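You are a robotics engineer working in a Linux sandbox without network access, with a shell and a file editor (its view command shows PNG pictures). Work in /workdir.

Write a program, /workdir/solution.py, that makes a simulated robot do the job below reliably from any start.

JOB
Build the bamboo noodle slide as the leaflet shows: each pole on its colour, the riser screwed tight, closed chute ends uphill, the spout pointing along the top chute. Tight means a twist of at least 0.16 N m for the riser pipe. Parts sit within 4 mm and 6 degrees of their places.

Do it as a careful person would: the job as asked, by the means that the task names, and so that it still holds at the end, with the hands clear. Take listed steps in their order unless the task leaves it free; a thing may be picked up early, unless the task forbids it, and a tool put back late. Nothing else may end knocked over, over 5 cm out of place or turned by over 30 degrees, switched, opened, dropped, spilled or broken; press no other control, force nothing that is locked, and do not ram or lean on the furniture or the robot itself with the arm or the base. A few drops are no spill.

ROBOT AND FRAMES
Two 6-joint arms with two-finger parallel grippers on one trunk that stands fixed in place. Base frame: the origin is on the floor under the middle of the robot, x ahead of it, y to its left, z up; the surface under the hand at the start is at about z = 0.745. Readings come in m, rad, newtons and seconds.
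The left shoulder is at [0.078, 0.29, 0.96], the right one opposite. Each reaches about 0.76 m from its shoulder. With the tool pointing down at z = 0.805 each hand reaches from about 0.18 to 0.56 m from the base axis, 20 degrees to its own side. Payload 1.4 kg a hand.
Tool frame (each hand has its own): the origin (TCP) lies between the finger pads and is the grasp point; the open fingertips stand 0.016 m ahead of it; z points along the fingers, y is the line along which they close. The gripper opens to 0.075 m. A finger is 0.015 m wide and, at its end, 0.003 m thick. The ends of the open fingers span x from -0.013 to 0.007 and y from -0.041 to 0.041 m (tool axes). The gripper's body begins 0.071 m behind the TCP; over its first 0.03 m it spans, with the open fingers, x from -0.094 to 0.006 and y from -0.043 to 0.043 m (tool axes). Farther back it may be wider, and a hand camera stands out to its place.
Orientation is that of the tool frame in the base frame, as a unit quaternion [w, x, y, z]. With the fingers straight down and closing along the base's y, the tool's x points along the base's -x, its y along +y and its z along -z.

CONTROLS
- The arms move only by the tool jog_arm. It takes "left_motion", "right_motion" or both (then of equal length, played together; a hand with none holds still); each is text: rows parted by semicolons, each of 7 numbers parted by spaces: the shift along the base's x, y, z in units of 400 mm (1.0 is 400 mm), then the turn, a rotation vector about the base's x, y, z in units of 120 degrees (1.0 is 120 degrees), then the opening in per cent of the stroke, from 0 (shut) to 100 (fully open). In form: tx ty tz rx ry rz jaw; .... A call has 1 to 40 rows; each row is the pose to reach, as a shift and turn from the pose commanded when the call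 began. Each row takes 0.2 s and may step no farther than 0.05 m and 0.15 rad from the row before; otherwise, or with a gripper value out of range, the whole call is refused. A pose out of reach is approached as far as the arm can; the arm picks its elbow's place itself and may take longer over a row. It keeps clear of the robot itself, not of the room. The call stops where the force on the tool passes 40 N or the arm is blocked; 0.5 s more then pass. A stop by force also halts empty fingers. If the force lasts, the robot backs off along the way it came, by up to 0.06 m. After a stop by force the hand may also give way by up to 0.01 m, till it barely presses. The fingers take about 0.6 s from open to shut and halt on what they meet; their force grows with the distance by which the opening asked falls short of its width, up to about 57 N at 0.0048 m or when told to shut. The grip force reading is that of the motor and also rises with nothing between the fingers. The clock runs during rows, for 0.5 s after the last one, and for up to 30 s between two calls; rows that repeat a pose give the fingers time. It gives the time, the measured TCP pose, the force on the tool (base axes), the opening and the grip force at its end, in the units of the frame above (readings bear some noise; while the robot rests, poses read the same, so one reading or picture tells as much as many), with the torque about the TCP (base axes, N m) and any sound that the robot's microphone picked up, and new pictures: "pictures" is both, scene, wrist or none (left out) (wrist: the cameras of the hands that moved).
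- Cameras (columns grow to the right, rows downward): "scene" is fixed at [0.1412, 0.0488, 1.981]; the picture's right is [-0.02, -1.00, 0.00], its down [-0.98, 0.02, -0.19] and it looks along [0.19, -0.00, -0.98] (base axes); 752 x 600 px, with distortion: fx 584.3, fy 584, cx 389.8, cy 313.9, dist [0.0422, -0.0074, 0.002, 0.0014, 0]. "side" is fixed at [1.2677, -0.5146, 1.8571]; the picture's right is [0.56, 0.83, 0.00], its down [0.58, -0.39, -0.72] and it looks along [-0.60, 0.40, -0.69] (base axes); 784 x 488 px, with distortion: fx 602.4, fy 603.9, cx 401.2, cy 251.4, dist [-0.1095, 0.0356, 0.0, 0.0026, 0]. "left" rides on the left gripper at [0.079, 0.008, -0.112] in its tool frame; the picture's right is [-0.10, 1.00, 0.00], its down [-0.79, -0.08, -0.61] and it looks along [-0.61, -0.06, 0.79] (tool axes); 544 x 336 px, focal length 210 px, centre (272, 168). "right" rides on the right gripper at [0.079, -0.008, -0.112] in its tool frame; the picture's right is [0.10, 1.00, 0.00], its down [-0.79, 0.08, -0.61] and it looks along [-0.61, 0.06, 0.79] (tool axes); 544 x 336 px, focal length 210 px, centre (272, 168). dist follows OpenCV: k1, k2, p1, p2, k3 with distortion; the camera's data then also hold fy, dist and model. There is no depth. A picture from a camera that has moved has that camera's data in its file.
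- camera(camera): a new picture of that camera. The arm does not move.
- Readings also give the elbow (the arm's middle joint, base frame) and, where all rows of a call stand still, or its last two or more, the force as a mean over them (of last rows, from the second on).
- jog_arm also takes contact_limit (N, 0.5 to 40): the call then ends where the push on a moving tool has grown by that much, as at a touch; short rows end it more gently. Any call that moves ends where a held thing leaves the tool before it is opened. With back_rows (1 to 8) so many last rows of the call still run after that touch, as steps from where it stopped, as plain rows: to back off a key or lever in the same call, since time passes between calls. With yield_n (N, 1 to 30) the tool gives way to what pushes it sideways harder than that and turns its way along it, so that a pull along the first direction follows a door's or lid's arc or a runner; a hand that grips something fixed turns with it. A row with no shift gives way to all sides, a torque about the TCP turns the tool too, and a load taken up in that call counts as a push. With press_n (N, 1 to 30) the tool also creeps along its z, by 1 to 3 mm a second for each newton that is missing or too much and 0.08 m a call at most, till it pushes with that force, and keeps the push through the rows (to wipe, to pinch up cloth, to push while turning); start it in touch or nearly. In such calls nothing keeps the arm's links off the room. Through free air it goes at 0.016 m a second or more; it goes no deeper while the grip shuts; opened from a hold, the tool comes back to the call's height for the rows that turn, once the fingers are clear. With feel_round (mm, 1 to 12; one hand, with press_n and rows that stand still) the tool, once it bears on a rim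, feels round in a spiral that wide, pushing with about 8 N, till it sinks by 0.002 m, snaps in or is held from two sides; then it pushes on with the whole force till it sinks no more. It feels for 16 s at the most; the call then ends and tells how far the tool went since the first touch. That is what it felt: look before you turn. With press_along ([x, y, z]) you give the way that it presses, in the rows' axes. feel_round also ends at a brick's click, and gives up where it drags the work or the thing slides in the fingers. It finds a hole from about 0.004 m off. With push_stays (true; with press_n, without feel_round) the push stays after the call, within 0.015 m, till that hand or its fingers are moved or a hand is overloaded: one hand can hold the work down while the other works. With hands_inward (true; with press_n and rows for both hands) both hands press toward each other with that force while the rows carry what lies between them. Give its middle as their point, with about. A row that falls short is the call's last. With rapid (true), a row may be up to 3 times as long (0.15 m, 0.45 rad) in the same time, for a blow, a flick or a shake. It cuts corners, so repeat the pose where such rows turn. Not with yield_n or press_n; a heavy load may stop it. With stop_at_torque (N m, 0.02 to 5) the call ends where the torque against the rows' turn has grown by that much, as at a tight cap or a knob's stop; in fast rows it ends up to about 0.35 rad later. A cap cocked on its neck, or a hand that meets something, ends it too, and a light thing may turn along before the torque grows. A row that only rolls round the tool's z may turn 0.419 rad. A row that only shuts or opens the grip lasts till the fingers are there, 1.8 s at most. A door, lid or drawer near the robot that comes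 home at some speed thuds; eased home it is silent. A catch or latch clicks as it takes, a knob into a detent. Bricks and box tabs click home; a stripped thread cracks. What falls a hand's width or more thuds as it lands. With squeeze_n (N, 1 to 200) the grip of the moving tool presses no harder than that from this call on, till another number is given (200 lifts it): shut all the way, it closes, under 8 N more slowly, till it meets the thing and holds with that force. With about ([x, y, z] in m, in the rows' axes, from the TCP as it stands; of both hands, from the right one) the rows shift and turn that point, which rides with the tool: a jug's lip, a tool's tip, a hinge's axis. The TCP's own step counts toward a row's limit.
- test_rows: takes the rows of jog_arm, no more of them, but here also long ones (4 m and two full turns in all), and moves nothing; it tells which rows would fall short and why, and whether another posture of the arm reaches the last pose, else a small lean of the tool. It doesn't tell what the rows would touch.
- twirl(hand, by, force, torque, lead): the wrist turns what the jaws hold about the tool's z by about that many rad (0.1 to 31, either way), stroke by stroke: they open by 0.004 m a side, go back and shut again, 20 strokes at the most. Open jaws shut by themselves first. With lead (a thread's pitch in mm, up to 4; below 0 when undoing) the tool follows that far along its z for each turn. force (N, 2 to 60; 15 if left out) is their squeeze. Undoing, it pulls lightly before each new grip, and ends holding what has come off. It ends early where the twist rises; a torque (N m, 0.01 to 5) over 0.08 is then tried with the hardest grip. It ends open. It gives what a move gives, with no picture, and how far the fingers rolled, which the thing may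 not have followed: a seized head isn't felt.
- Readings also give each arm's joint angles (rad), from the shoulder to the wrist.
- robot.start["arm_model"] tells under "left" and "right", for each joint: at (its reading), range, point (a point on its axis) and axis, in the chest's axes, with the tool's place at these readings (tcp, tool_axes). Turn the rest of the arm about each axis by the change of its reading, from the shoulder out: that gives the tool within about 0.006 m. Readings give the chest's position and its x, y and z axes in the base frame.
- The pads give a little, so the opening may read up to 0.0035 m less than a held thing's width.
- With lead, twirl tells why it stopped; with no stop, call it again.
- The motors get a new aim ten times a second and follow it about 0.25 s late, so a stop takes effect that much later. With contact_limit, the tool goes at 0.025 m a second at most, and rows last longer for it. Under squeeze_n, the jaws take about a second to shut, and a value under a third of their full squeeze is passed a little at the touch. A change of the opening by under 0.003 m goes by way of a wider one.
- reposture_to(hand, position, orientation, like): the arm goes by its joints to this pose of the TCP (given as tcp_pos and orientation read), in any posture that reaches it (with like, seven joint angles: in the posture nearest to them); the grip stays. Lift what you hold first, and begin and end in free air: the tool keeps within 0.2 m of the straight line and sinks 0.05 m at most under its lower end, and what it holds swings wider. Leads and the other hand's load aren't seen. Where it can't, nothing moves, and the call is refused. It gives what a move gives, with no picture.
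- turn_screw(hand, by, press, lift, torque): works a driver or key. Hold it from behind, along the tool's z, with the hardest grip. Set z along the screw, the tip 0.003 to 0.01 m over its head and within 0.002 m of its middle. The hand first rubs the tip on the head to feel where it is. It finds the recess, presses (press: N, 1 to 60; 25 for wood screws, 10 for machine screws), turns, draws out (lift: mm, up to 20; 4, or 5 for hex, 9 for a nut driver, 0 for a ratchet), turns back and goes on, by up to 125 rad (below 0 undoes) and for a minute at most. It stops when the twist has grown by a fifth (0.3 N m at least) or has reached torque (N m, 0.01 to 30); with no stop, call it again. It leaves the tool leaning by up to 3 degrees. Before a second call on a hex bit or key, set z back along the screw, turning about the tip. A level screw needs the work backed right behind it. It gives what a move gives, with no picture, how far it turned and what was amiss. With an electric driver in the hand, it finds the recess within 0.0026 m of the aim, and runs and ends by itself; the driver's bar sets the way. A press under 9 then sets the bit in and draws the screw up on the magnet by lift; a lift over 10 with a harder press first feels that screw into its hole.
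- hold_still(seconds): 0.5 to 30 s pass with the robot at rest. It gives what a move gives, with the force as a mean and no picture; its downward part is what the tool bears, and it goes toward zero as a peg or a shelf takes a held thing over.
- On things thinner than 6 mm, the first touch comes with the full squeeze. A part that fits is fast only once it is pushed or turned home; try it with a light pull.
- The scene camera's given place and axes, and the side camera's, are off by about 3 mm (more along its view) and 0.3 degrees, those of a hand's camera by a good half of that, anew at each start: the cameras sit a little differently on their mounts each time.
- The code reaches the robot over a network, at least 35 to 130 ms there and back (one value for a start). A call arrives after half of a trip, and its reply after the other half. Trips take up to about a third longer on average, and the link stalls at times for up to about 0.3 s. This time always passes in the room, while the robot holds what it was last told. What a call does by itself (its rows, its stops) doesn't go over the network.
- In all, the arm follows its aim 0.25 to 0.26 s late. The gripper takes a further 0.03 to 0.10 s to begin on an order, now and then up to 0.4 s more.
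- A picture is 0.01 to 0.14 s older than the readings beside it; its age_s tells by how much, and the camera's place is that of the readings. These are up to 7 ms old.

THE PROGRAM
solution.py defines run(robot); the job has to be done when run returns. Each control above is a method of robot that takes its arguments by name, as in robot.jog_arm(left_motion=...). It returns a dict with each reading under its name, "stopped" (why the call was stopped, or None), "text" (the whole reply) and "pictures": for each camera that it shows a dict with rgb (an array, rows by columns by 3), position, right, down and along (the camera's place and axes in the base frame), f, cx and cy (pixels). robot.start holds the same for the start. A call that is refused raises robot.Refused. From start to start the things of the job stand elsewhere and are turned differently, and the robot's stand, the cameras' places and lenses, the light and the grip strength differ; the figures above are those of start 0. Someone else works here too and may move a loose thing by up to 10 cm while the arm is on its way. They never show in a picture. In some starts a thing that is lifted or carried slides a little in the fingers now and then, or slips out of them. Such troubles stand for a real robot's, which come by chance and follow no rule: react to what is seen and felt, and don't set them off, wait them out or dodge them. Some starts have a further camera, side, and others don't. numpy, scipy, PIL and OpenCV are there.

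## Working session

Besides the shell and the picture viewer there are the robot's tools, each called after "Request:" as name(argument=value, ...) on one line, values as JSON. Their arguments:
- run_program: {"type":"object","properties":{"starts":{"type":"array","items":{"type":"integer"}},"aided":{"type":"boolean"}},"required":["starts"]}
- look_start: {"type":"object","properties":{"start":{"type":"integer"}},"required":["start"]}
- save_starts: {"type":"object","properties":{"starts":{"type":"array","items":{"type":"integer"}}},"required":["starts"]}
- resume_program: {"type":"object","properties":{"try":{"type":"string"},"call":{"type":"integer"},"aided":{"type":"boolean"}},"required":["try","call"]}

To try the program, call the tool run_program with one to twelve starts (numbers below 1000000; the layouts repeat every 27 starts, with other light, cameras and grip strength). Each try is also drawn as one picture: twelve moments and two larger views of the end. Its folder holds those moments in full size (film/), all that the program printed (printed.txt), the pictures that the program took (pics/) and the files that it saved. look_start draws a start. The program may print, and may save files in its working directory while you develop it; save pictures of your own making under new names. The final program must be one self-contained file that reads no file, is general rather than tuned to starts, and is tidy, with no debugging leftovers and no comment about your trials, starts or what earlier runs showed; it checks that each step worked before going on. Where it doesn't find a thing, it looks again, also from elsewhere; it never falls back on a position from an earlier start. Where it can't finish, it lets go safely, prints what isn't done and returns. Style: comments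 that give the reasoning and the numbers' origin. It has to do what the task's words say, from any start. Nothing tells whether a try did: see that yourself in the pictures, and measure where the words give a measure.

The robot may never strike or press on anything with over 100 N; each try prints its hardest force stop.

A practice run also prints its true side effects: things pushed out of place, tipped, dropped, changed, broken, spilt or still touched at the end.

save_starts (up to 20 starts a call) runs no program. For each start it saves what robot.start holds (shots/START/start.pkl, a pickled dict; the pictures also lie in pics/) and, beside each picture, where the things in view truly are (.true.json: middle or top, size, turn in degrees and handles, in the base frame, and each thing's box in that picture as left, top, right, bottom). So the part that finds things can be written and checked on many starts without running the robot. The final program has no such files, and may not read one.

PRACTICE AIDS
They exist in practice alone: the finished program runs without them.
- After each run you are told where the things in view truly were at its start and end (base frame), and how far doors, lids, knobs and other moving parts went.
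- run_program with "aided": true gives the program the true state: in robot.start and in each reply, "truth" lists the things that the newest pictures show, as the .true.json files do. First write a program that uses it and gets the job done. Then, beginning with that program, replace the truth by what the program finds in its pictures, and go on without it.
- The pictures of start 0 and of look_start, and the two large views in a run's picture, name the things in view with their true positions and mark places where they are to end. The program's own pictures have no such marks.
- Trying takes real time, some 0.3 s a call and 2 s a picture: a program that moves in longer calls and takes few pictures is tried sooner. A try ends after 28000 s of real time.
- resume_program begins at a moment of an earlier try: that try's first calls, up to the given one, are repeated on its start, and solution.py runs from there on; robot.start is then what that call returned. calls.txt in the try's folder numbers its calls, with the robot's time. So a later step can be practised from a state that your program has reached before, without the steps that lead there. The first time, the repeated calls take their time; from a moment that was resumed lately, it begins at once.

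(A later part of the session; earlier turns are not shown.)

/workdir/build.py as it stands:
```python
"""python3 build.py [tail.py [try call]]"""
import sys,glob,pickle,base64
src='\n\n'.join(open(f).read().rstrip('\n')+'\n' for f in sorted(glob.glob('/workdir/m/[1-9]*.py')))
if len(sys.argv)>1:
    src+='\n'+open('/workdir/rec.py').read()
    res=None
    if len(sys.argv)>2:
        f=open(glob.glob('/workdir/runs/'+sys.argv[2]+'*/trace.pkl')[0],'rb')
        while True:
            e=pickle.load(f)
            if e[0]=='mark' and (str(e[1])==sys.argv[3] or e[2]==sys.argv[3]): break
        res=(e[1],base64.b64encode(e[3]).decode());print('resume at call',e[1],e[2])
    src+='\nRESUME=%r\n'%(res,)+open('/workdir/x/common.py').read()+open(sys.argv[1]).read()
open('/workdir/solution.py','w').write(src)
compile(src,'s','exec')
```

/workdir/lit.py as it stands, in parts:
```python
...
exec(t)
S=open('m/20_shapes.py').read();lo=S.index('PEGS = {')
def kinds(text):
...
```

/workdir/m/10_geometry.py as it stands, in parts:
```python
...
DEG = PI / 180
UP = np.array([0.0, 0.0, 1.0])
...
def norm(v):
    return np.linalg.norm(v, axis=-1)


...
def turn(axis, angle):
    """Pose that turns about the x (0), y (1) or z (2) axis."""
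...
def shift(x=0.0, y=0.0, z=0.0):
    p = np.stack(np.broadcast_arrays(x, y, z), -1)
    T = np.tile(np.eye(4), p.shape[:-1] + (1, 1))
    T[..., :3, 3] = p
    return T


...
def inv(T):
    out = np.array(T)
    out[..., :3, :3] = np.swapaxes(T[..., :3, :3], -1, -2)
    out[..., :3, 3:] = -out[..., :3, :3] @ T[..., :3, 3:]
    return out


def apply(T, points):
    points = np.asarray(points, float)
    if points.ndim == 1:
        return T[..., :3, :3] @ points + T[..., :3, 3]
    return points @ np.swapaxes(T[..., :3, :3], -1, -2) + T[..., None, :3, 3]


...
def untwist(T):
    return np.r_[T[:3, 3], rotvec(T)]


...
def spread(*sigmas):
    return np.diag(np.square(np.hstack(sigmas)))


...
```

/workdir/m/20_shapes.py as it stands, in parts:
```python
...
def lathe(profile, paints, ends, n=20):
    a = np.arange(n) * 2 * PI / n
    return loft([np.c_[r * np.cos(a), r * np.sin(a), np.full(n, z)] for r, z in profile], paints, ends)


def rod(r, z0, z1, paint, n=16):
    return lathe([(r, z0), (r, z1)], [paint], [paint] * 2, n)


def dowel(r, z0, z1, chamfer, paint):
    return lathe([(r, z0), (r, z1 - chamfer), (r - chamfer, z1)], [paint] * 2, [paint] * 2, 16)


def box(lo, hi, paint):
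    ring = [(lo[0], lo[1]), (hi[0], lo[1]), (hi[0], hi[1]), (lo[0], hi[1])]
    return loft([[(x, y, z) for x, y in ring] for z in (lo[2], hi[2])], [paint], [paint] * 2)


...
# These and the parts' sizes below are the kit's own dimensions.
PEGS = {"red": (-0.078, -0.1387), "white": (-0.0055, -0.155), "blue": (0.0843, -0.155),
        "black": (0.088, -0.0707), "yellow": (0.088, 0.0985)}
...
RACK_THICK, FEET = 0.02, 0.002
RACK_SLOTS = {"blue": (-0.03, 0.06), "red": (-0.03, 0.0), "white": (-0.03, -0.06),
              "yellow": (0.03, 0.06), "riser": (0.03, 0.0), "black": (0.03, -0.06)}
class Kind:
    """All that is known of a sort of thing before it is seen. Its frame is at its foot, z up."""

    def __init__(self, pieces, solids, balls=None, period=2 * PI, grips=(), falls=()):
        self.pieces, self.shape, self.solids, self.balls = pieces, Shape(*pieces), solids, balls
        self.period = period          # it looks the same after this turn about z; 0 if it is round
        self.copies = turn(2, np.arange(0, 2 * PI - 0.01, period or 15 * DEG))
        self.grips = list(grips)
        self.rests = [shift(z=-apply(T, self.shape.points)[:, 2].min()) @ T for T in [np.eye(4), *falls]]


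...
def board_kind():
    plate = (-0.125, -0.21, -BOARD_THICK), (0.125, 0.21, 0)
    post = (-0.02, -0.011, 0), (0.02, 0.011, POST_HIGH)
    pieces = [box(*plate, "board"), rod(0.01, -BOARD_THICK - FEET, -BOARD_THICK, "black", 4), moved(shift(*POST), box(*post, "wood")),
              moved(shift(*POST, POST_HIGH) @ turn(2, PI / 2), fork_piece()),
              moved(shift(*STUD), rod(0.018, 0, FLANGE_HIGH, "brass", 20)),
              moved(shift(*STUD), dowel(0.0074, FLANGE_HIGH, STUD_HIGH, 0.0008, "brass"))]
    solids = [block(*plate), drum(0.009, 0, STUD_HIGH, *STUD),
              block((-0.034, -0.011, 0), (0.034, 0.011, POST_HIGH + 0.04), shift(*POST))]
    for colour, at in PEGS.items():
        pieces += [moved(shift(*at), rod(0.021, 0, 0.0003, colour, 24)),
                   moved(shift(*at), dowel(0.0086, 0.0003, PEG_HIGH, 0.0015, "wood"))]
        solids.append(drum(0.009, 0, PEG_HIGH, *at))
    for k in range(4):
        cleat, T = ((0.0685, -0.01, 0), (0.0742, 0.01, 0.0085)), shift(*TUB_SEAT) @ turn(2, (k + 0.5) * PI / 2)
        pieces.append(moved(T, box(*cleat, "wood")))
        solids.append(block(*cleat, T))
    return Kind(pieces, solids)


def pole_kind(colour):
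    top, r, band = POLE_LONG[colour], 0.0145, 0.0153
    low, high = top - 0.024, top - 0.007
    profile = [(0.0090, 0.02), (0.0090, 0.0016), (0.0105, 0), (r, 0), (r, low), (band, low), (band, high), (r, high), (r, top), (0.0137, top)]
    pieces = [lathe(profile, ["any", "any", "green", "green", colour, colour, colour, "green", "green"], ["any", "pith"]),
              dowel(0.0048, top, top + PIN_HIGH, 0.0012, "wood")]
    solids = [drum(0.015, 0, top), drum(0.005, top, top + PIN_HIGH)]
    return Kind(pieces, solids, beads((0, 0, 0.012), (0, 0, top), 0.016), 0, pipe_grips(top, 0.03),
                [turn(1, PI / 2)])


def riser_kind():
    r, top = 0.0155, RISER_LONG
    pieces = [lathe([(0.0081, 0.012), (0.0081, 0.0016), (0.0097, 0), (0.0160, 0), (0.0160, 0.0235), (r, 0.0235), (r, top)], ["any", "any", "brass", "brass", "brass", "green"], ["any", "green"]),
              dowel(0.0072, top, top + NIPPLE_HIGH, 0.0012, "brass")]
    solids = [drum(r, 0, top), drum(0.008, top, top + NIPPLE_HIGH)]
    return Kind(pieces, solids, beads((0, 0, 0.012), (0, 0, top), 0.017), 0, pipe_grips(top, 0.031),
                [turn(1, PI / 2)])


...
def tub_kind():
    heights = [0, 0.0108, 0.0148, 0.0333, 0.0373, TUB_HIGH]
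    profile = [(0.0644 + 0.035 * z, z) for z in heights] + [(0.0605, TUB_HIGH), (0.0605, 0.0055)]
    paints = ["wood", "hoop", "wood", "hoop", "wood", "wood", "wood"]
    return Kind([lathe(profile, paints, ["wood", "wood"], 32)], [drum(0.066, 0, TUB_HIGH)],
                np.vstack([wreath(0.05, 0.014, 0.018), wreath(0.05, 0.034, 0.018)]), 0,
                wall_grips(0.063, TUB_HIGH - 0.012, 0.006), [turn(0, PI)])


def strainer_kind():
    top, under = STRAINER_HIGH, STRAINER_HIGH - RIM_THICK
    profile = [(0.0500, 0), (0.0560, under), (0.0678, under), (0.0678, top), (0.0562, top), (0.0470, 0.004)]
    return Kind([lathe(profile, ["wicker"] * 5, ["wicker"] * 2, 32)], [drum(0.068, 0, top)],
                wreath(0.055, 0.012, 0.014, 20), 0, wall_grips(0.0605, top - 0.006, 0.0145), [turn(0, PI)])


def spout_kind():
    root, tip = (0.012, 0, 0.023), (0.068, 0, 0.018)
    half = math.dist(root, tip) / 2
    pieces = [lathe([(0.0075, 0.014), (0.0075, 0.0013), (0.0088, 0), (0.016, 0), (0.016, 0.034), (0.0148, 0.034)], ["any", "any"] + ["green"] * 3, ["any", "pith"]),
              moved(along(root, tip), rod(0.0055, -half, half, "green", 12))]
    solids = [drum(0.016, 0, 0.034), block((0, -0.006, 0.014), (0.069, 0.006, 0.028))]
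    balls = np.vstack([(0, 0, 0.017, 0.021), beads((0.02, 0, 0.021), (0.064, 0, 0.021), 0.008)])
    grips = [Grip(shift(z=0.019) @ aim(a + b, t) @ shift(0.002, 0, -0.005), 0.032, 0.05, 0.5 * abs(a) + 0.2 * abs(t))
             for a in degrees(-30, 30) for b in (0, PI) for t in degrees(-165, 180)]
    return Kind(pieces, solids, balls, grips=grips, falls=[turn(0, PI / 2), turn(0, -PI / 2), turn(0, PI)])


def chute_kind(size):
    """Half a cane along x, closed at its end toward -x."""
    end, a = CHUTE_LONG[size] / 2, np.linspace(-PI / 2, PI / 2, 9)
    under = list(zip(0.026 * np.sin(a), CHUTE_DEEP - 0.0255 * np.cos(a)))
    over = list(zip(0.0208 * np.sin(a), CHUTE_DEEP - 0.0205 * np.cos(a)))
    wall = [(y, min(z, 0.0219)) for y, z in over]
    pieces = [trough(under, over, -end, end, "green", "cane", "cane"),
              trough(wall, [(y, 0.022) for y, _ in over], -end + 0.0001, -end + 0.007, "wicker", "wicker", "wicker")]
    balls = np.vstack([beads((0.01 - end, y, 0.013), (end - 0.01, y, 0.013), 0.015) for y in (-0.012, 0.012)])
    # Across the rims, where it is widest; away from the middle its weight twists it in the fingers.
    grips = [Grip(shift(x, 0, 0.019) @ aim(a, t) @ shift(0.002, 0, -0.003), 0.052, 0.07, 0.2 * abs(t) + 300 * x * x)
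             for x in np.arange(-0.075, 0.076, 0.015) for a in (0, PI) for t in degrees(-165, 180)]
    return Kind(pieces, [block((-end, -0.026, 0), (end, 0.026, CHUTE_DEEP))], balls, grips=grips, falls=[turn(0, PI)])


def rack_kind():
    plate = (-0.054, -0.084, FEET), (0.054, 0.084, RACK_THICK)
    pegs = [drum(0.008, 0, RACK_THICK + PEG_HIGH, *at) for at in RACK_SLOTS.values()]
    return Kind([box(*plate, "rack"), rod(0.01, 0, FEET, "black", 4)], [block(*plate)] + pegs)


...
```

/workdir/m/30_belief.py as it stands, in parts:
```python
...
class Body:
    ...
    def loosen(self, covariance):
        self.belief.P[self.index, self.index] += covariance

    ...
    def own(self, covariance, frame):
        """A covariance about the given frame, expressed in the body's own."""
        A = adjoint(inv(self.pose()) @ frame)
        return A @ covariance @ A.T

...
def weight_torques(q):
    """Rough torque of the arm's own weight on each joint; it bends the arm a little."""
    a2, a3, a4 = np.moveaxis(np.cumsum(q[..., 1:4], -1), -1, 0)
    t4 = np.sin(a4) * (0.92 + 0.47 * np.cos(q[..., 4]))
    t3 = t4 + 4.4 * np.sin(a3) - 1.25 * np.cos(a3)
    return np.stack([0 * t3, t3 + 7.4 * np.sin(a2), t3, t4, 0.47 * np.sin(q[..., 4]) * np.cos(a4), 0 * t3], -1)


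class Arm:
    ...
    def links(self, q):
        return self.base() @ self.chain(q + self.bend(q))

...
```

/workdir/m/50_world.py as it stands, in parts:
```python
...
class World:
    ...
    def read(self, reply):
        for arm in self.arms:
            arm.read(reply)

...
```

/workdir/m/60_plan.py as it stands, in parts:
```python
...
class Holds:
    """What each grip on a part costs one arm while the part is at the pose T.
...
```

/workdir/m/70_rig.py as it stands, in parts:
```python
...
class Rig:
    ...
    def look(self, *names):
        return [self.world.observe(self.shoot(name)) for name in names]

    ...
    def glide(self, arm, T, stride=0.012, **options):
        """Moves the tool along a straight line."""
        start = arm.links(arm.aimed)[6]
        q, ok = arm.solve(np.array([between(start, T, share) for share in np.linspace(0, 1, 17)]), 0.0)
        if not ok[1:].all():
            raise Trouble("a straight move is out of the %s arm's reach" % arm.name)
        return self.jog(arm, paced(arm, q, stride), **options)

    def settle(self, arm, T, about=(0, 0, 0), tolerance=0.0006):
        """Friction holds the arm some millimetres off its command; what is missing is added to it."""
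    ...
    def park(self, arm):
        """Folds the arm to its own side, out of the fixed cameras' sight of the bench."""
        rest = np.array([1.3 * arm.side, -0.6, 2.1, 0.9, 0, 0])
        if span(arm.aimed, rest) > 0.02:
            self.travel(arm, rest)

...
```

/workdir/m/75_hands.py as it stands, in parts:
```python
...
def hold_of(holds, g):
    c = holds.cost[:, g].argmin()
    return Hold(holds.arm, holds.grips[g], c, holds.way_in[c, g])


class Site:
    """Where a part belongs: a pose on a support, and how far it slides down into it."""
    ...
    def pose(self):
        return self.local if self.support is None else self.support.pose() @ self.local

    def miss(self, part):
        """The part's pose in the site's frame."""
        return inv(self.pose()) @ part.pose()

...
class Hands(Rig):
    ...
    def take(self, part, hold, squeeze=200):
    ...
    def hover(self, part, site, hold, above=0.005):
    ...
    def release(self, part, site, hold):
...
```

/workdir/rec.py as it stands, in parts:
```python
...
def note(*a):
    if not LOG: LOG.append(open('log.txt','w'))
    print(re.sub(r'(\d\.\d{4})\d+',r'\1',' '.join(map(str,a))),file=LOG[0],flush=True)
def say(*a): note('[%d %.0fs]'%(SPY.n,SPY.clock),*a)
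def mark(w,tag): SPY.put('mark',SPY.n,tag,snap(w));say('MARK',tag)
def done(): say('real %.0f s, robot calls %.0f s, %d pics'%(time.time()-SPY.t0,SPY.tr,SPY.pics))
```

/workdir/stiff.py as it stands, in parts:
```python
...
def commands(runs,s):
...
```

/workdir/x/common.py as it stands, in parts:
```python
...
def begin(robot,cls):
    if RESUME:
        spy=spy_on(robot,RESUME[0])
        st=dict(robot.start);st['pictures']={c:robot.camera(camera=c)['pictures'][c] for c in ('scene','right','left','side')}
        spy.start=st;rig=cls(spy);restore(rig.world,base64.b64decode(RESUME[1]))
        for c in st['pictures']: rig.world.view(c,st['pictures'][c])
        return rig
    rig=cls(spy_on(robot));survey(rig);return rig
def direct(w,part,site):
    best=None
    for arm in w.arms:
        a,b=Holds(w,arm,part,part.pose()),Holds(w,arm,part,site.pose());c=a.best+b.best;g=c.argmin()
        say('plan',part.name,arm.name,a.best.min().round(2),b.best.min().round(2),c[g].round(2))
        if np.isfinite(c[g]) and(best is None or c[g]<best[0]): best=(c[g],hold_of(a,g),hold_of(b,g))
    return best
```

```bash
cd /workdir; python3 - <<'E'
exec(open('stiff.py').read().split("if __name__")[0])
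o=commands([('011_start0',999)],0)
last={}
for n,h,e,t,q,s,c in o:
    if h in last and (100<=n<=106 or 128<=n<=134 or 156<=n<=165 or 189<=n<=195): print(n,h[0],'dc',((c-last[h][1])*1e3).round(1),'dq',((q-last[h][0])*1e3).round(1),'e',(e*1e3).round(1))
    last[h]=(q,c)
for h in('left','right'):
    X=[x for x in o if x[1]==h];E=np.array([x[2] for x in X])[1:];Q=np.array([x[4] for x in X]);D=np.diff(Q,axis=0);W=weight_torques(Q[1:])
    for j in range(6):
        k=np.abs(D[:,j])>.05;A=np.c_[np.sign(D[k,j]),W[k,j],np.ones(k.sum())];p=np.linalg.lstsq(A,E[k,j],rcond=None)[0];print(h,j,(p*1e3).round(2),(np.std(A@p-E[k,j])*1e3).round(2),k.sum())
E
```

```text
101 r dc [  46.5  130.6   64.4 -205.    -3.5   41.7] dq [  46.3  124.2   70.4 -212.8   -1.1   47. ] e [ 4.4  5.7  0.2  0.5 -8.3  3. ]
103 r dc [ 4.2  5.9 -0.1 -0.6 -8.9  1.9] dq [  4.8   7.5   0.2  -0.1 -10.8   4. ] e [ 3.8  4.1 -0.1 -0.1 -6.5  1. ]
104 r dc [0. 0. 0. 0. 0. 0.] dq [ 0.2  0.1  0.9 -2.4 -3.3  0.1] e [ 3.6  4.  -1.   2.3 -3.1  0.9]
105 r dc [   1.2 -109.   -26.1  135.9   -5.3    2.5] dq [  4.2 -96.6 -21.7 133.8  -3.5   2.8] e [ 0.6 -8.4 -5.4  4.4 -4.9  0.6]
129 r dc [  35.1   82.4  139.2 -222.5  -18.2   31.3] dq [  33.    82.7  132.9 -209.8  -22.9   31.5] e [ 4.1  5.2  3.  -6.4 -2.3  4.6]
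131 r dc [-5.6 -3.9  4.4 -8.  -0.7 -3.7] dq [-2.5  0.2 -0.1 -5.3  0.5  1.9] e [ 1.   1.1  7.5 -9.1 -3.6 -1. ]
132 r dc [0. 0. 0. 0. 0. 0.] dq [ 3.1 -0.4 -0.   0.3  0.8 -2.2] e [-2.   1.5  7.6 -9.4 -4.3  1.2]
133 r dc [   6.8 -125.7  -11.6  139.3    1.7    3.9] dq [   1.  -116.7   -2.3  121.5   -1.8    2.2] e [ 3.7 -7.6 -1.8  8.4 -0.8  2.9]
157 r dc [ -72.9  140.3  -14.6 -167.6  -43.2  -75.8] dq [ -71.1  141.   -20.1 -161.3  -40.1  -70.2] e [ 0.4  4.1 -0.1 -9.2 -1.6 -3. ]
159 r dc [ -8.3  -0.9   1.9 -10.1  -3.3  -9.7] dq [ -6.8   1.7  -1.3 -11.9  -1.1  -8.9] e [-1.1  1.5  3.2 -7.4 -3.8 -3.9]
160 r dc [-1.5 -2.6  3.2  1.7 -2.1 -1. ] dq [ 0.2  0.3  0.1 -0.  -0.1  0. ] e [-2.9 -1.4  6.3 -5.6 -5.8 -4.9]
161 r dc [-1.8 -2.9  3.1  1.8 -2.  -1. ] dq [-3.6  0.1  2.1  2.  -4.1  0. ] e [-1.  -4.4  7.3 -5.9 -3.7 -5.9]
162 r dc [ 1.9 -3.   1.  -0.2  2.2 -1.1] dq [ 0.2 -0.2 -0.1  0.  -2.  -7. ] e [ 0.7 -7.2  8.4 -6.2  0.5 -0. ]
163 r dc [0. 0. 0. 0. 0. 0.] dq [ 1.  -0.2  3.4 -4.6  1.7  0. ] e [-0.3 -7.1  5.  -1.5 -1.2 -0. ]
164 r dc [ -0.9 -57.1 -87.1 144.8  -2.6  -6.1] dq [ -2.6 -53.4 -75.  144.8  -6.9  -5. ] e [  1.4 -10.8  -7.1  -1.5   3.1  -1.1]
190 r dc [  30.5  129.    -7.4 -129.3   21.2   28.8] dq [  22.1  132.    -4.8 -138.2    8.6   31.1] e [ 2.1  1.2 -0.  -4.   2.8  0.9]
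192 r dc [ 9.1  3.3 -3.1 -4.1  8.3  5.2] dq [ 8.   4.1 -4.4 -7.9  5.4  5.9] e [ 3.2  0.4  1.3 -0.1  5.7  0.1]
193 r dc [ 1.1 -0.9  1.3  3.7  3.5 -0.6] dq [ 0.9  0.3  0.   0.9  5.4 -0.1] e [ 3.4 -0.8  2.6  2.7  3.8 -0.4]
194 r dc [0. 0. 0. 0. 0. 0.] dq [ 0.3  0.6  1.2 -2.  -0.  -0. ] e [ 3.  -1.4  1.3  4.7  3.8 -0.3]
195 r dc [   0.2   16.1 -178.5  159.3    2.     0.5] dq [   1.6   14.7 -162.2  172.3    4.     0.1] e [  1.6   0.  -15.   -8.3   1.8   0.1]
left 0 [ 2.26  0.   -0.91] 3.22 43
left 1 [4.85 0.28 1.7 ] 4.26 39
left 2 [ 5.19 -0.2  -0.92] 5.28 41
left 3 [ 4.32 -5.17  4.53] 7.0 41
left 4 [ 5.19 -2.78 -0.83] 4.04 44
left 5 [ 4.74  0.   -1.83] 5.35 44
right 0 [ 3.63  0.   -0.58] 3.58 41
right 1 [ 5.1   0.15 -0.05] 4.78 51
right 2 [ 4.33 -1.1   4.15] 5.71 50
right 3 [ 4.16 -2.31  1.05] 5.77 56
right 4 [  2.53 -14.41  -1.32] 5.03 41
right 5 [ 5.45  0.   -0.05] 5.12 46
```

```bash
cd /workdir; python3 - <<'E'
s=open('m/20_shapes.py').read()
def rep(a,b):
    global s
    assert s.count(a)==1,(a,s.count(a))
    s=s.replace(a,b)
a=s.index('PEGS = {');b=s.index('RACK_SLOTS')
s=s[:a]+'''PEGS = {"red": (-0.078, -0.1385), "white": (-0.0054, -0.155), "blue": (0.0842, -0.155),
        "black": (0.088, -0.0706), "yellow": (0.088, 0.0983)}
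STUD, TUB_SEAT, POST = (0.088, 0.1842), (-0.052, 0.108), (-0.078, 0.0007)
BOARD_THICK, PEG_HIGH, FLANGE_HIGH, STUD_HIGH, POST_HIGH = 0.017, 0.026, 0.004, 0.016, 0.057
POLE_LONG = {"red": 0.073, "white": 0.119, "blue": 0.13, "black": 0.1757, "yellow": 0.196}
PIN_HIGH, RISER_LONG, NIPPLE_HIGH = 0.013, 0.261, 0.014
CHUTE_LONG = {"short": 0.19, "medium": 0.27, "long": 0.30}
CHUTE_DEEP, SADDLE_HIGH, TUB_HIGH, STRAINER_HIGH, RIM_THICK = 0.024, 0.0178, 0.048, 0.025, 0.008
RACK_THICK, FEET = 0.0195, 0.002
'''+s[b:]
rep('dowel(0.0074, FLANGE_HIGH, STUD_HIGH, 0.0008','dowel(0.0075, FLANGE_HIGH, STUD_HIGH, 0.0006')
rep('dowel(0.0086, 0.0003, PEG_HIGH, 0.0015','dowel(0.0085, 0.0003, PEG_HIGH, 0.0014')
rep('(0.0742, 0.01, 0.0085)','(0.0739, 0.01, 0.0082)')
rep('0.0145, 0.0153','0.0146, 0.0153')
rep('''    profile = [(0.0090, 0.02), (0.0090, 0.0016), (0.0105, 0), (r, 0), (r, low), (band, low), (band, high), (r, high), (r, top), (0.0137, top)]
    pieces = [lathe(profile, ["any", "any", "green", "green", colour, colour, colour, "green", "green"], ["any", "pith"]),
              dowel(0.0048, top, top + PIN_HIGH, 0.0012, "wood")]''','''    profile = [(r, 0), (r, low), (band, low + 0.0001), (band, high - 0.0001), (r, high), (r, top)]
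    pieces = [lathe(profile, ["green", colour, colour, colour, "green"], ["green", "pith"]),
              dowel(0.005, top, top + PIN_HIGH, 0.001, "wood")]''')
rep('''[lathe([(0.0081, 0.012), (0.0081, 0.0016), (0.0097, 0), (0.0160, 0), (0.0160, 0.0235), (r, 0.0235), (r, top)], ["any", "any", "brass", "brass", "brass", "green"], ["any", "green"]),
              dowel(0.0072, top, top + NIPPLE_HIGH, 0.0012, "brass")]''','''[lathe([(0.0162, 0), (0.0162, 0.0237), (r, 0.024), (r, top)], ["brass", "brass", "green"], ["brass", "green"]),
              dowel(0.007, top, top + NIPPLE_HIGH, 0.001, "brass")]''')
rep('[(0.0500, 0), (0.0560, under), (0.0678, under), (0.0678, top), (0.0562, top), (0.0470, 0.004)]','[(0.049, 0), (0.0568, under), (0.0674, under), (0.0674, top), (0.056, top), (0.0475, 0.0045)]')
rep('(0.012, 0, 0.023), (0.068, 0, 0.018)','(0.012, 0, 0.0233), (0.068, 0, 0.0164)')
rep('''[(0.0075, 0.014), (0.0075, 0.0013), (0.0088, 0), (0.016, 0), (0.016, 0.034), (0.0148, 0.034)], ["any", "any"] + ["green"] * 3, ["any", "pith"])''','''[(0.016, 0), (0.016, 0.034), (0.0148, 0.034)], ["green"] * 2, ["green", "pith"])''')
rep('rod(0.0055, -half','rod(0.006, -half')
rep('0.026 * np.sin(a), CHUTE_DEEP - 0.0255','0.0262 * np.sin(a), CHUTE_DEEP - 0.026')
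rep('min(z, 0.0219)','min(z, 0.0229)');rep('(y, 0.022) for','(y, 0.023) for');rep('CHUTE_DEEP - 0.0205','CHUTE_DEEP - 0.0208')
rep('0.0644 + 0.035 * z','0.0646 + 0.035 * z');rep('[0, 0.0108, 0.0148, 0.0333, 0.0373, TUB_HIGH]','[0, 0.011, 0.015, 0.0335, 0.0375, TUB_HIGH]')
rep('[(0.0605, TUB_HIGH), (0.0605, 0.0055)]','[(0.0608, TUB_HIGH), (0.0608, 0.006)]')
rep('''        self.rests = [shift(z=-apply(T, self.shape.points)[:, 2].min()) @ T for T in [np.eye(4), *falls]]''','''        self.rests = [upright] + [shift(z=-apply(T, self.shape.points)[:, 2].min()) @ T for T in falls]''')
rep('grips=(), falls=()):','grips=(), falls=(), upright=np.eye(4)):')
rep('''    return Kind(pieces, solids)
''','''    return Kind(pieces, solids, upright=shift(z=BOARD_THICK + FEET))
''')
rep('''box(*plate, "board"), rod(0.01, -BOARD_THICK - FEET, -BOARD_THICK, "black", 4), moved''','''box(*plate, "board"), moved''')
rep('''[box(*plate, "rack"), rod(0.01, 0, FEET, "black", 4)]''','''[box(*plate, "rack")]''')
open('m/20_shapes.py','w').write(s)
E
grep -n "post = " -A3 m/20_shapes.py; cut -c1-220 runs/010_start0/log.txt | sed -n 1,60p
```

```text
196:    post = (-0.02, -0.011, 0), (0.02, 0.011, POST_HIGH)
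197-    pieces = [box(*plate, "board"), moved(shift(*POST), box(*post, "wood")),
198-              moved(shift(*POST, POST_HIGH) @ turn(2, PI / 2), fork_piece()),
199-              moved(shift(*STUD), rod(0.018, 0, FLANGE_HIGH, "brass", 20)),
[28 0s] plan red pole left inf 0.07 inf
[28 0s] plan red pole right 0.33 0.07 0.4
[28 0s] MARK take red pole
[28 0s] right [[ 0.7071  0.     -0.7071]
 [-0.0035  0.      0.0612]]
[30 66s] pregrasp red pole (np.float64(115.36361644239591), np.int64(126))
[32 70s] at [ 0.0024  0.0009 -0.0015  0.0065  0.0033  0.0007]
[36 74s] at [ 0.0026 -0.0008  0.0005 -0.0006  0.0034 -0.0004] [ 1.1  0.7 -0.5]
[37 75s] shut 0.0288 0.03 [-1.18 -0.11  0.07] 56.6
[41 77s] lifted 0.0288 [-0.7  0.2 -1. ] [-0.0031 -0.0001 -0.0006 -0.0022  0.0066  0.0089] [(np.float64(96.40743580942448), np.int64(124)), None, (np.float64(11.51787889229099), np.int64(22))]
[46 85s] watch 14 [0.0006 0.0007 0.0007] 0.0008557472411478575
[49 91s] hover [-0.4953 -3.3298 35.6107] [-0.3451  0.3224] [0.3163 0.2482 0.2425] [(np.float64(93.40252060395026), np.int64(124)), (np.float64(129.0904833231249), np.int64(224))]
[55 95s] hover [-0.9155  0.936  30.6264] [ 0.0612 -0.1903] [0.2729 0.2199 0.219 ] [(np.float64(90.44482076861411), np.int64(125)), (np.float64(127.61367430821304), np.int64(207))]
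[60 98s] hover [-0.0781 -0.2659 31.4686] [-0.0781  0.0048] [0.2448 0.2038 0.2003] [(np.float64(95.36121510464274), np.int64(125)), (np.float64(123.12703156949715), np.int64(208))]
[60 98s] MARK hover red pole
[61 100s]   down 0.02 [ 3.2019  3.8992 27.0252] [-0.6103 -0.7036] [-0.4 -0.3  2.5] None
[62 102s]   down 0 [13.7049 16.2815 17.652 ] [-2.8318 -3.2191] [0.7 1.6 1.6] None
[63 103s]   down -0.004 [13.8808 16.6423 13.2892] [-3.0878 -3.3073] [0.6 1.3 2.3] None
[64 104s]   down -0.008 [14.0548 16.842   9.5785] [-3.0677 -3.4163] [1.6 1.7 1.8] None
[66 104s]   seen [14.6285 17.3829 10.2296] [-3.1723 -3.5673]
[73 108s] RESULT red pole [15.135  16.3193  7.0718] [-1.8893 -4.7644] -0.08775940551296475 [(np.float64(104.06835542947937), np.int64(150)), (np.float64(15.983549844417047), np.int64(191)), (np.float64(1.1779776485767677
[76 122s] plan blue pole left 0.05 0.02 0.07
[76 122s] plan blue pole right 0.04 0.02 0.07
[76 122s] MARK take blue pole
[76 122s] right [[ 0.7071  0.     -0.7071]
 [-0.0035  0.      0.1182]]
[78 128s] pregrasp blue pole (np.float64(119.28770487588335), np.int64(134))
[80 131s] at [-0.0008  0.0035 -0.0035  0.0099 -0.0029 -0.0071]
[84 135s] at [ 0.001  -0.0009  0.0001  0.0065  0.0052 -0.002 ] [-2.  -0.5 -1.2]
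[85 136s] shut 0.0288 0.03 [0.55 0.13 0.16] 56.8
[89 139s] lifted 0.0288 [-0.3  0.3 -2. ] [-0.0005 -0.     -0.0006 -0.0053 -0.0144  0.014 ] [(np.float64(104.72796946163848), np.int64(147)), None, (np.float64(18.957182383652352), np.int64(27))]
[94 144s] watch 14 [0.0007 0.0007 0.0007] 0.00107003864029113
[97 150s] hover [-3.1621 -3.9907 33.4273] [0.9324 0.5693] [0.3607 0.2633 0.2093] [(np.float64(95.40516986133329), np.int64(150)), (np.float64(110.36410627140123), np.int64(134))]
[103 154s] hover [-1.2813 -1.2871 28.0828] [0.2029 0.2985] [0.2941 0.2392 0.1909] [(np.float64(99.26024265871447), np.int64(150)), (np.float64(116.7897058203576), np.int64(138))]
[109 158s] hover [ 0.0364  0.2602 31.838 ] [-0.0365  0.1085] [0.2579 0.2208 0.1759] [(np.float64(105.48264048847372), np.int64(148)), (np.float64(110.77216827186024), np.int64(135))]
[109 158s] MARK hover blue pole
[110 159s]   down 0.02 [ 3.1939  2.8305 28.0386] [-0.7315 -0.5822] [0.6 0.8 0.8] None
[111 161s]   down 0 [14.2026 11.714  26.5618] [-3.069  -2.5131] [-0.3 -0.1  4.9] None
[112 162s]   down -0.004 [17.5345 15.0096 21.0058] [-3.4436 -2.8752] [1.3 0.9 2.9] None
[113 163s]   down -0.008 [18.3522 15.5548 11.3118] [-3.5687 -2.9993] [2.2 2.  1.2] None
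[115 163s]   seen [17.9842 16.1552 11.601 ] [-3.4971 -2.9927]
[122 167s] RESULT blue pole [17.8189 16.7873  7.0368] [-5.1914 -2.2929] -0.1033587487757738 [(np.float64(71.19105782685277), np.int64(91)), (np.float64(40.69156539376907), np.int64(185)), None, (np.float64(4.328591817548
[124 179s] plan fork left inf 0.45 inf
[124 179s] plan fork right inf 0.49 inf
[124 179s] plan fork left 1.08 0.45 1.57
[124 179s] plan fork right inf 0.49 inf
[124 179s] plan fork left 0.19 0.45 0.85
[124 179s] plan fork right 1.83 0.49 3.01
[124 179s] plan fork left inf 0.45 inf
[124 179s] plan fork right 0.21 0.49 0.81
[124 179s] plan fork left inf 0.45 inf
[124 179s] plan fork right 1.14 0.49 3.14
[124 179s] MARK take fork
[124 179s] right [[ 0.      0.5    -0.866 ]
 [-0.     -0.0067  0.0207]]
[127 186s] pregrasp fork (np.float64(77.61872349099383), np.int64(80))
[129 189s] at [-0.0053 -0.0036 -0.0076 -0.0076 -0.0194  0.0068]
[133 193s] at [ 0.0004 -0.0001 -0.     -0.0027  0.0032  0.0014] [ 0.  -1.6 -0.3]
[134 194s] shut 0.0214 0.022 [-1.39  0.31 -0.09] 56.9
[138 196s] lifted 0.0214 [-1.2  0.3 -2.3] [-0.0004  0.      0.0001 -0.0011 -0.0046  0.0008] [(np.float64(76.11143112603861), np.int64(84)), (np.float64(9.204203754260869), np.int64(10)), (np.float64(15.290083012713938), 
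```

```bash
cd /workdir; cat > x/e3.py <<'E'
import traceback
def trials(rig,part,site,hold,plan):
    w=rig.world;arm=hold.arm
    tool,eyes=rig.hover(part,site,hold);mark(w,'hover '+part.name)
    C=part.kind.copies[hold.copy];S=site.pose()
    u=apply(inv(S),arm.links(arm.q)[3][:3,3]);th=math.atan2(norm(u[:2]),u[2]);a=math.atan2(u[1],u[0]);U=turn(2,a)
    say('line',th/DEG,'heading',a/DEG,'grip',part.T[:3,3])
    def at(d,e,z,al): return site.pose()@U@shift(d/1e3,e/1e3,site.depth+z/1e3)@turn(1,al*DEG)@inv(U)@C@inv(part.T)
    def state():
        m=inv(U)@site.miss(part);return '(%4.1f %4.1f %5.1f|%4.1f %4.1f)'%(*(m[:3,3]-site.depth*UP)*1e3,*m[:2,2]/DEG)
    for k,(al,d,e,de,s) in enumerate(plan):
        rig.glide(arm,at(d,e,9,al));rig.settle(arm,at(d,e,3.5,al),part.T[:3,3],.0009);o=[state()]
        for p in ((d,e,-de,al),(d-s,e,-de,al),(d-s,e,-de-2,0)):
            rig.glide(arm,at(*p),.004);o.append(state())
        z=site.miss(part)[2,3]-site.depth
        if norm(site.miss(part)[:2,3])<.006: rig.glide(arm,at(0,0,-11,0),.004);o.append(state())
        z=site.miss(part)[2,3]-site.depth
        say((al,d,e,de,s),*o,'IN' if z<-.005 and len(o)==5 else 'no',arm.force)
        m=inv(U)@site.miss(part);rig.glide(arm,at(0,0,12,0))
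        if k%4==3:
            T=part.T.copy();part.loosen(part.own(spread(.0005,.0002,.0005,.005,.03,.01),arm.pose()));rig.look(*eyes);say('  slip',untwist(part.T@inv(T))*1e3)
    return at,eyes
def run(robot):
    rig=begin(robot,Hands);w=rig.world
    try:
        part=w.poles['blue'];site=Site(w.board,shift(*PEGS['blue']),PEG_HIGH)
        R=w.arms[1];a,b=Holds(w,R,part,part.pose()),Holds(w,R,part,site.pose());g=(a.best+b.best).argmin()
        rig.take(part,hold_of(a,g));hold=hold_of(b,g)
        plan=[(0,0,0,4,0),(0,2,0,4,0),(0,3,0,3,4),(0,4,0,2,6)]+[(8,d,e,4,6) for d,e in((3,0),(6,0),(0,0),(3,3),(3,-3),(6,3),(6,-3),(-2,0))]+[(5,d,e,3,6) for d,e in((3,0),(5,2),(5,-2),(1,0))]
        at,eyes=trials(rig,part,site,hold,plan)
        rig.settle(R,at(3,0,3.5,8),part.T[:3,3],.0009)
        for p in((3,0,-4,8),(-3,0,-4,8),(-3,0,-6,0),(0,0,-11,0),(0,0,-26,0),(0,0,-30,0)): rig.glide(R,at(*p),.005);say(site.miss(part)[:3,3]*1e3,R.force)
        rig.look(*eyes);say(site.miss(part)[:3,3]*1e3);rig.release(part,site,hold);rig.look(*eyes);say('RESULT',site.miss(part)[:3,3]*1e3)
        for arm in w.arms: rig.park(arm)
        mark(w,'forks')
        site=Site(part,shift(z=POLE_LONG['blue']),PIN_HIGH)
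        c=[(direct(w,f,site),f) for f in w.forks];p,part=min([x for x in c if x[0]],key=lambda x:x[0][0])
        rig.take(part,p[1])
        plan=[(0,0,0,4,0),(0,2,0,4,0),(0,3,0,3,4),(0,4,0,2,6)]+[(10,d,e,4,6) for d,e in((2,0),(4,0),(0,0),(2,2),(2,-2),(4,2),(4,-2),(-1,0))]+[(15,d,e,4,6) for d,e in((2,0),(4,2),(4,-2),(1,0))]
        trials(rig,part,site,p[2],plan)
    except Trouble: note(traceback.format_exc())
    finally: done()
E
python3 build.py x/e3.py 011_start0 surveyed
```

```text
resume at call 27 surveyed
```

Request:
resume_program(try="011_start0", call=27)

```text
start 0: the program ran to its end; ended at 738 s after 379 calls; force stops 0; side effects: fl fork4 is still touched; picture: runs/012_start0/film.png
truly, at the start (base frame, m): slide board middle [0.337, 0.154, 0.803], turned -89.0 degrees; medium chute middle [0.321, 0.507, 0.757], turned -180.0 degrees; short chute middle [0.284, 0.43, 0.757], turned 180.0 degrees; long chute middle [0.385, 0.608, 0.757], turned -167.0 degrees; red banded pole middle [0.471, -0.193, 0.808], turned -92.0 degrees; chute fork middle [0.517, 0.091, 0.765], turned -1.0 degrees; blue banded pole middle [0.473, -0.133, 0.836], turned -92.0 degrees; chute fork middle [0.544, -0.011, 0.765], turned -179.0 degrees; white banded pole middle [0.47, -0.253, 0.831], turned -92.0 degrees; chute fork middle [0.46, -0.321, 0.765], turned 99.0 degrees; yellow banded pole middle [0.533, -0.135, 0.87], turned -92.0 degrees; chute fork middle [0.659, -0.133, 0.765], turned 151.0 degrees; black banded pole middle [0.53, -0.254, 0.859], turned -92.0 degrees; chute fork middle [0.379, -0.279, 0.765], turned 1.0 degrees; bamboo spout middle [0.258, -0.317, 0.762], turned -11.0 degrees; wooden tub middle [0.271, -0.165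, 0.769], turned -93.0 degrees
truly, at the end (base frame, m): slide board middle [0.337, 0.154, 0.803], turned -89.0 degrees; medium chute middle [0.321, 0.507, 0.757], turned -180.0 degrees; short chute middle [0.284, 0.43, 0.757], turned 180.0 degrees; long chute middle [0.385, 0.608, 0.757], turned -167.0 degrees; red banded pole middle [0.471, -0.193, 0.808], turned -92.0 degrees; chute fork middle [0.517, 0.091, 0.765], turned -1.0 degrees; blue banded pole middle [0.417, 0.0, 0.836], turned -72.0 degrees; chute fork middle [0.544, -0.011, 0.765], turned -179.0 degrees; white banded pole middle [0.47, -0.253, 0.831], turned -92.0 degrees; chute fork middle [0.46, -0.321, 0.765], turned 99.0 degrees; yellow banded pole middle [0.533, -0.135, 0.87], turned -92.0 degrees; chute fork middle [0.659, -0.133, 0.765], turned 151.0 degrees; black banded pole middle [0.53, -0.254, 0.859], turned -92.0 degrees; chute fork middle [0.417, 0.0, 0.931], turned 2.0 degrees; bamboo spout middle [0.258, -0.317, 0.762], turned -11.0 degrees; wooden tub middle [0.271, -0.165, 0.769], turned -93.0 degrees
```

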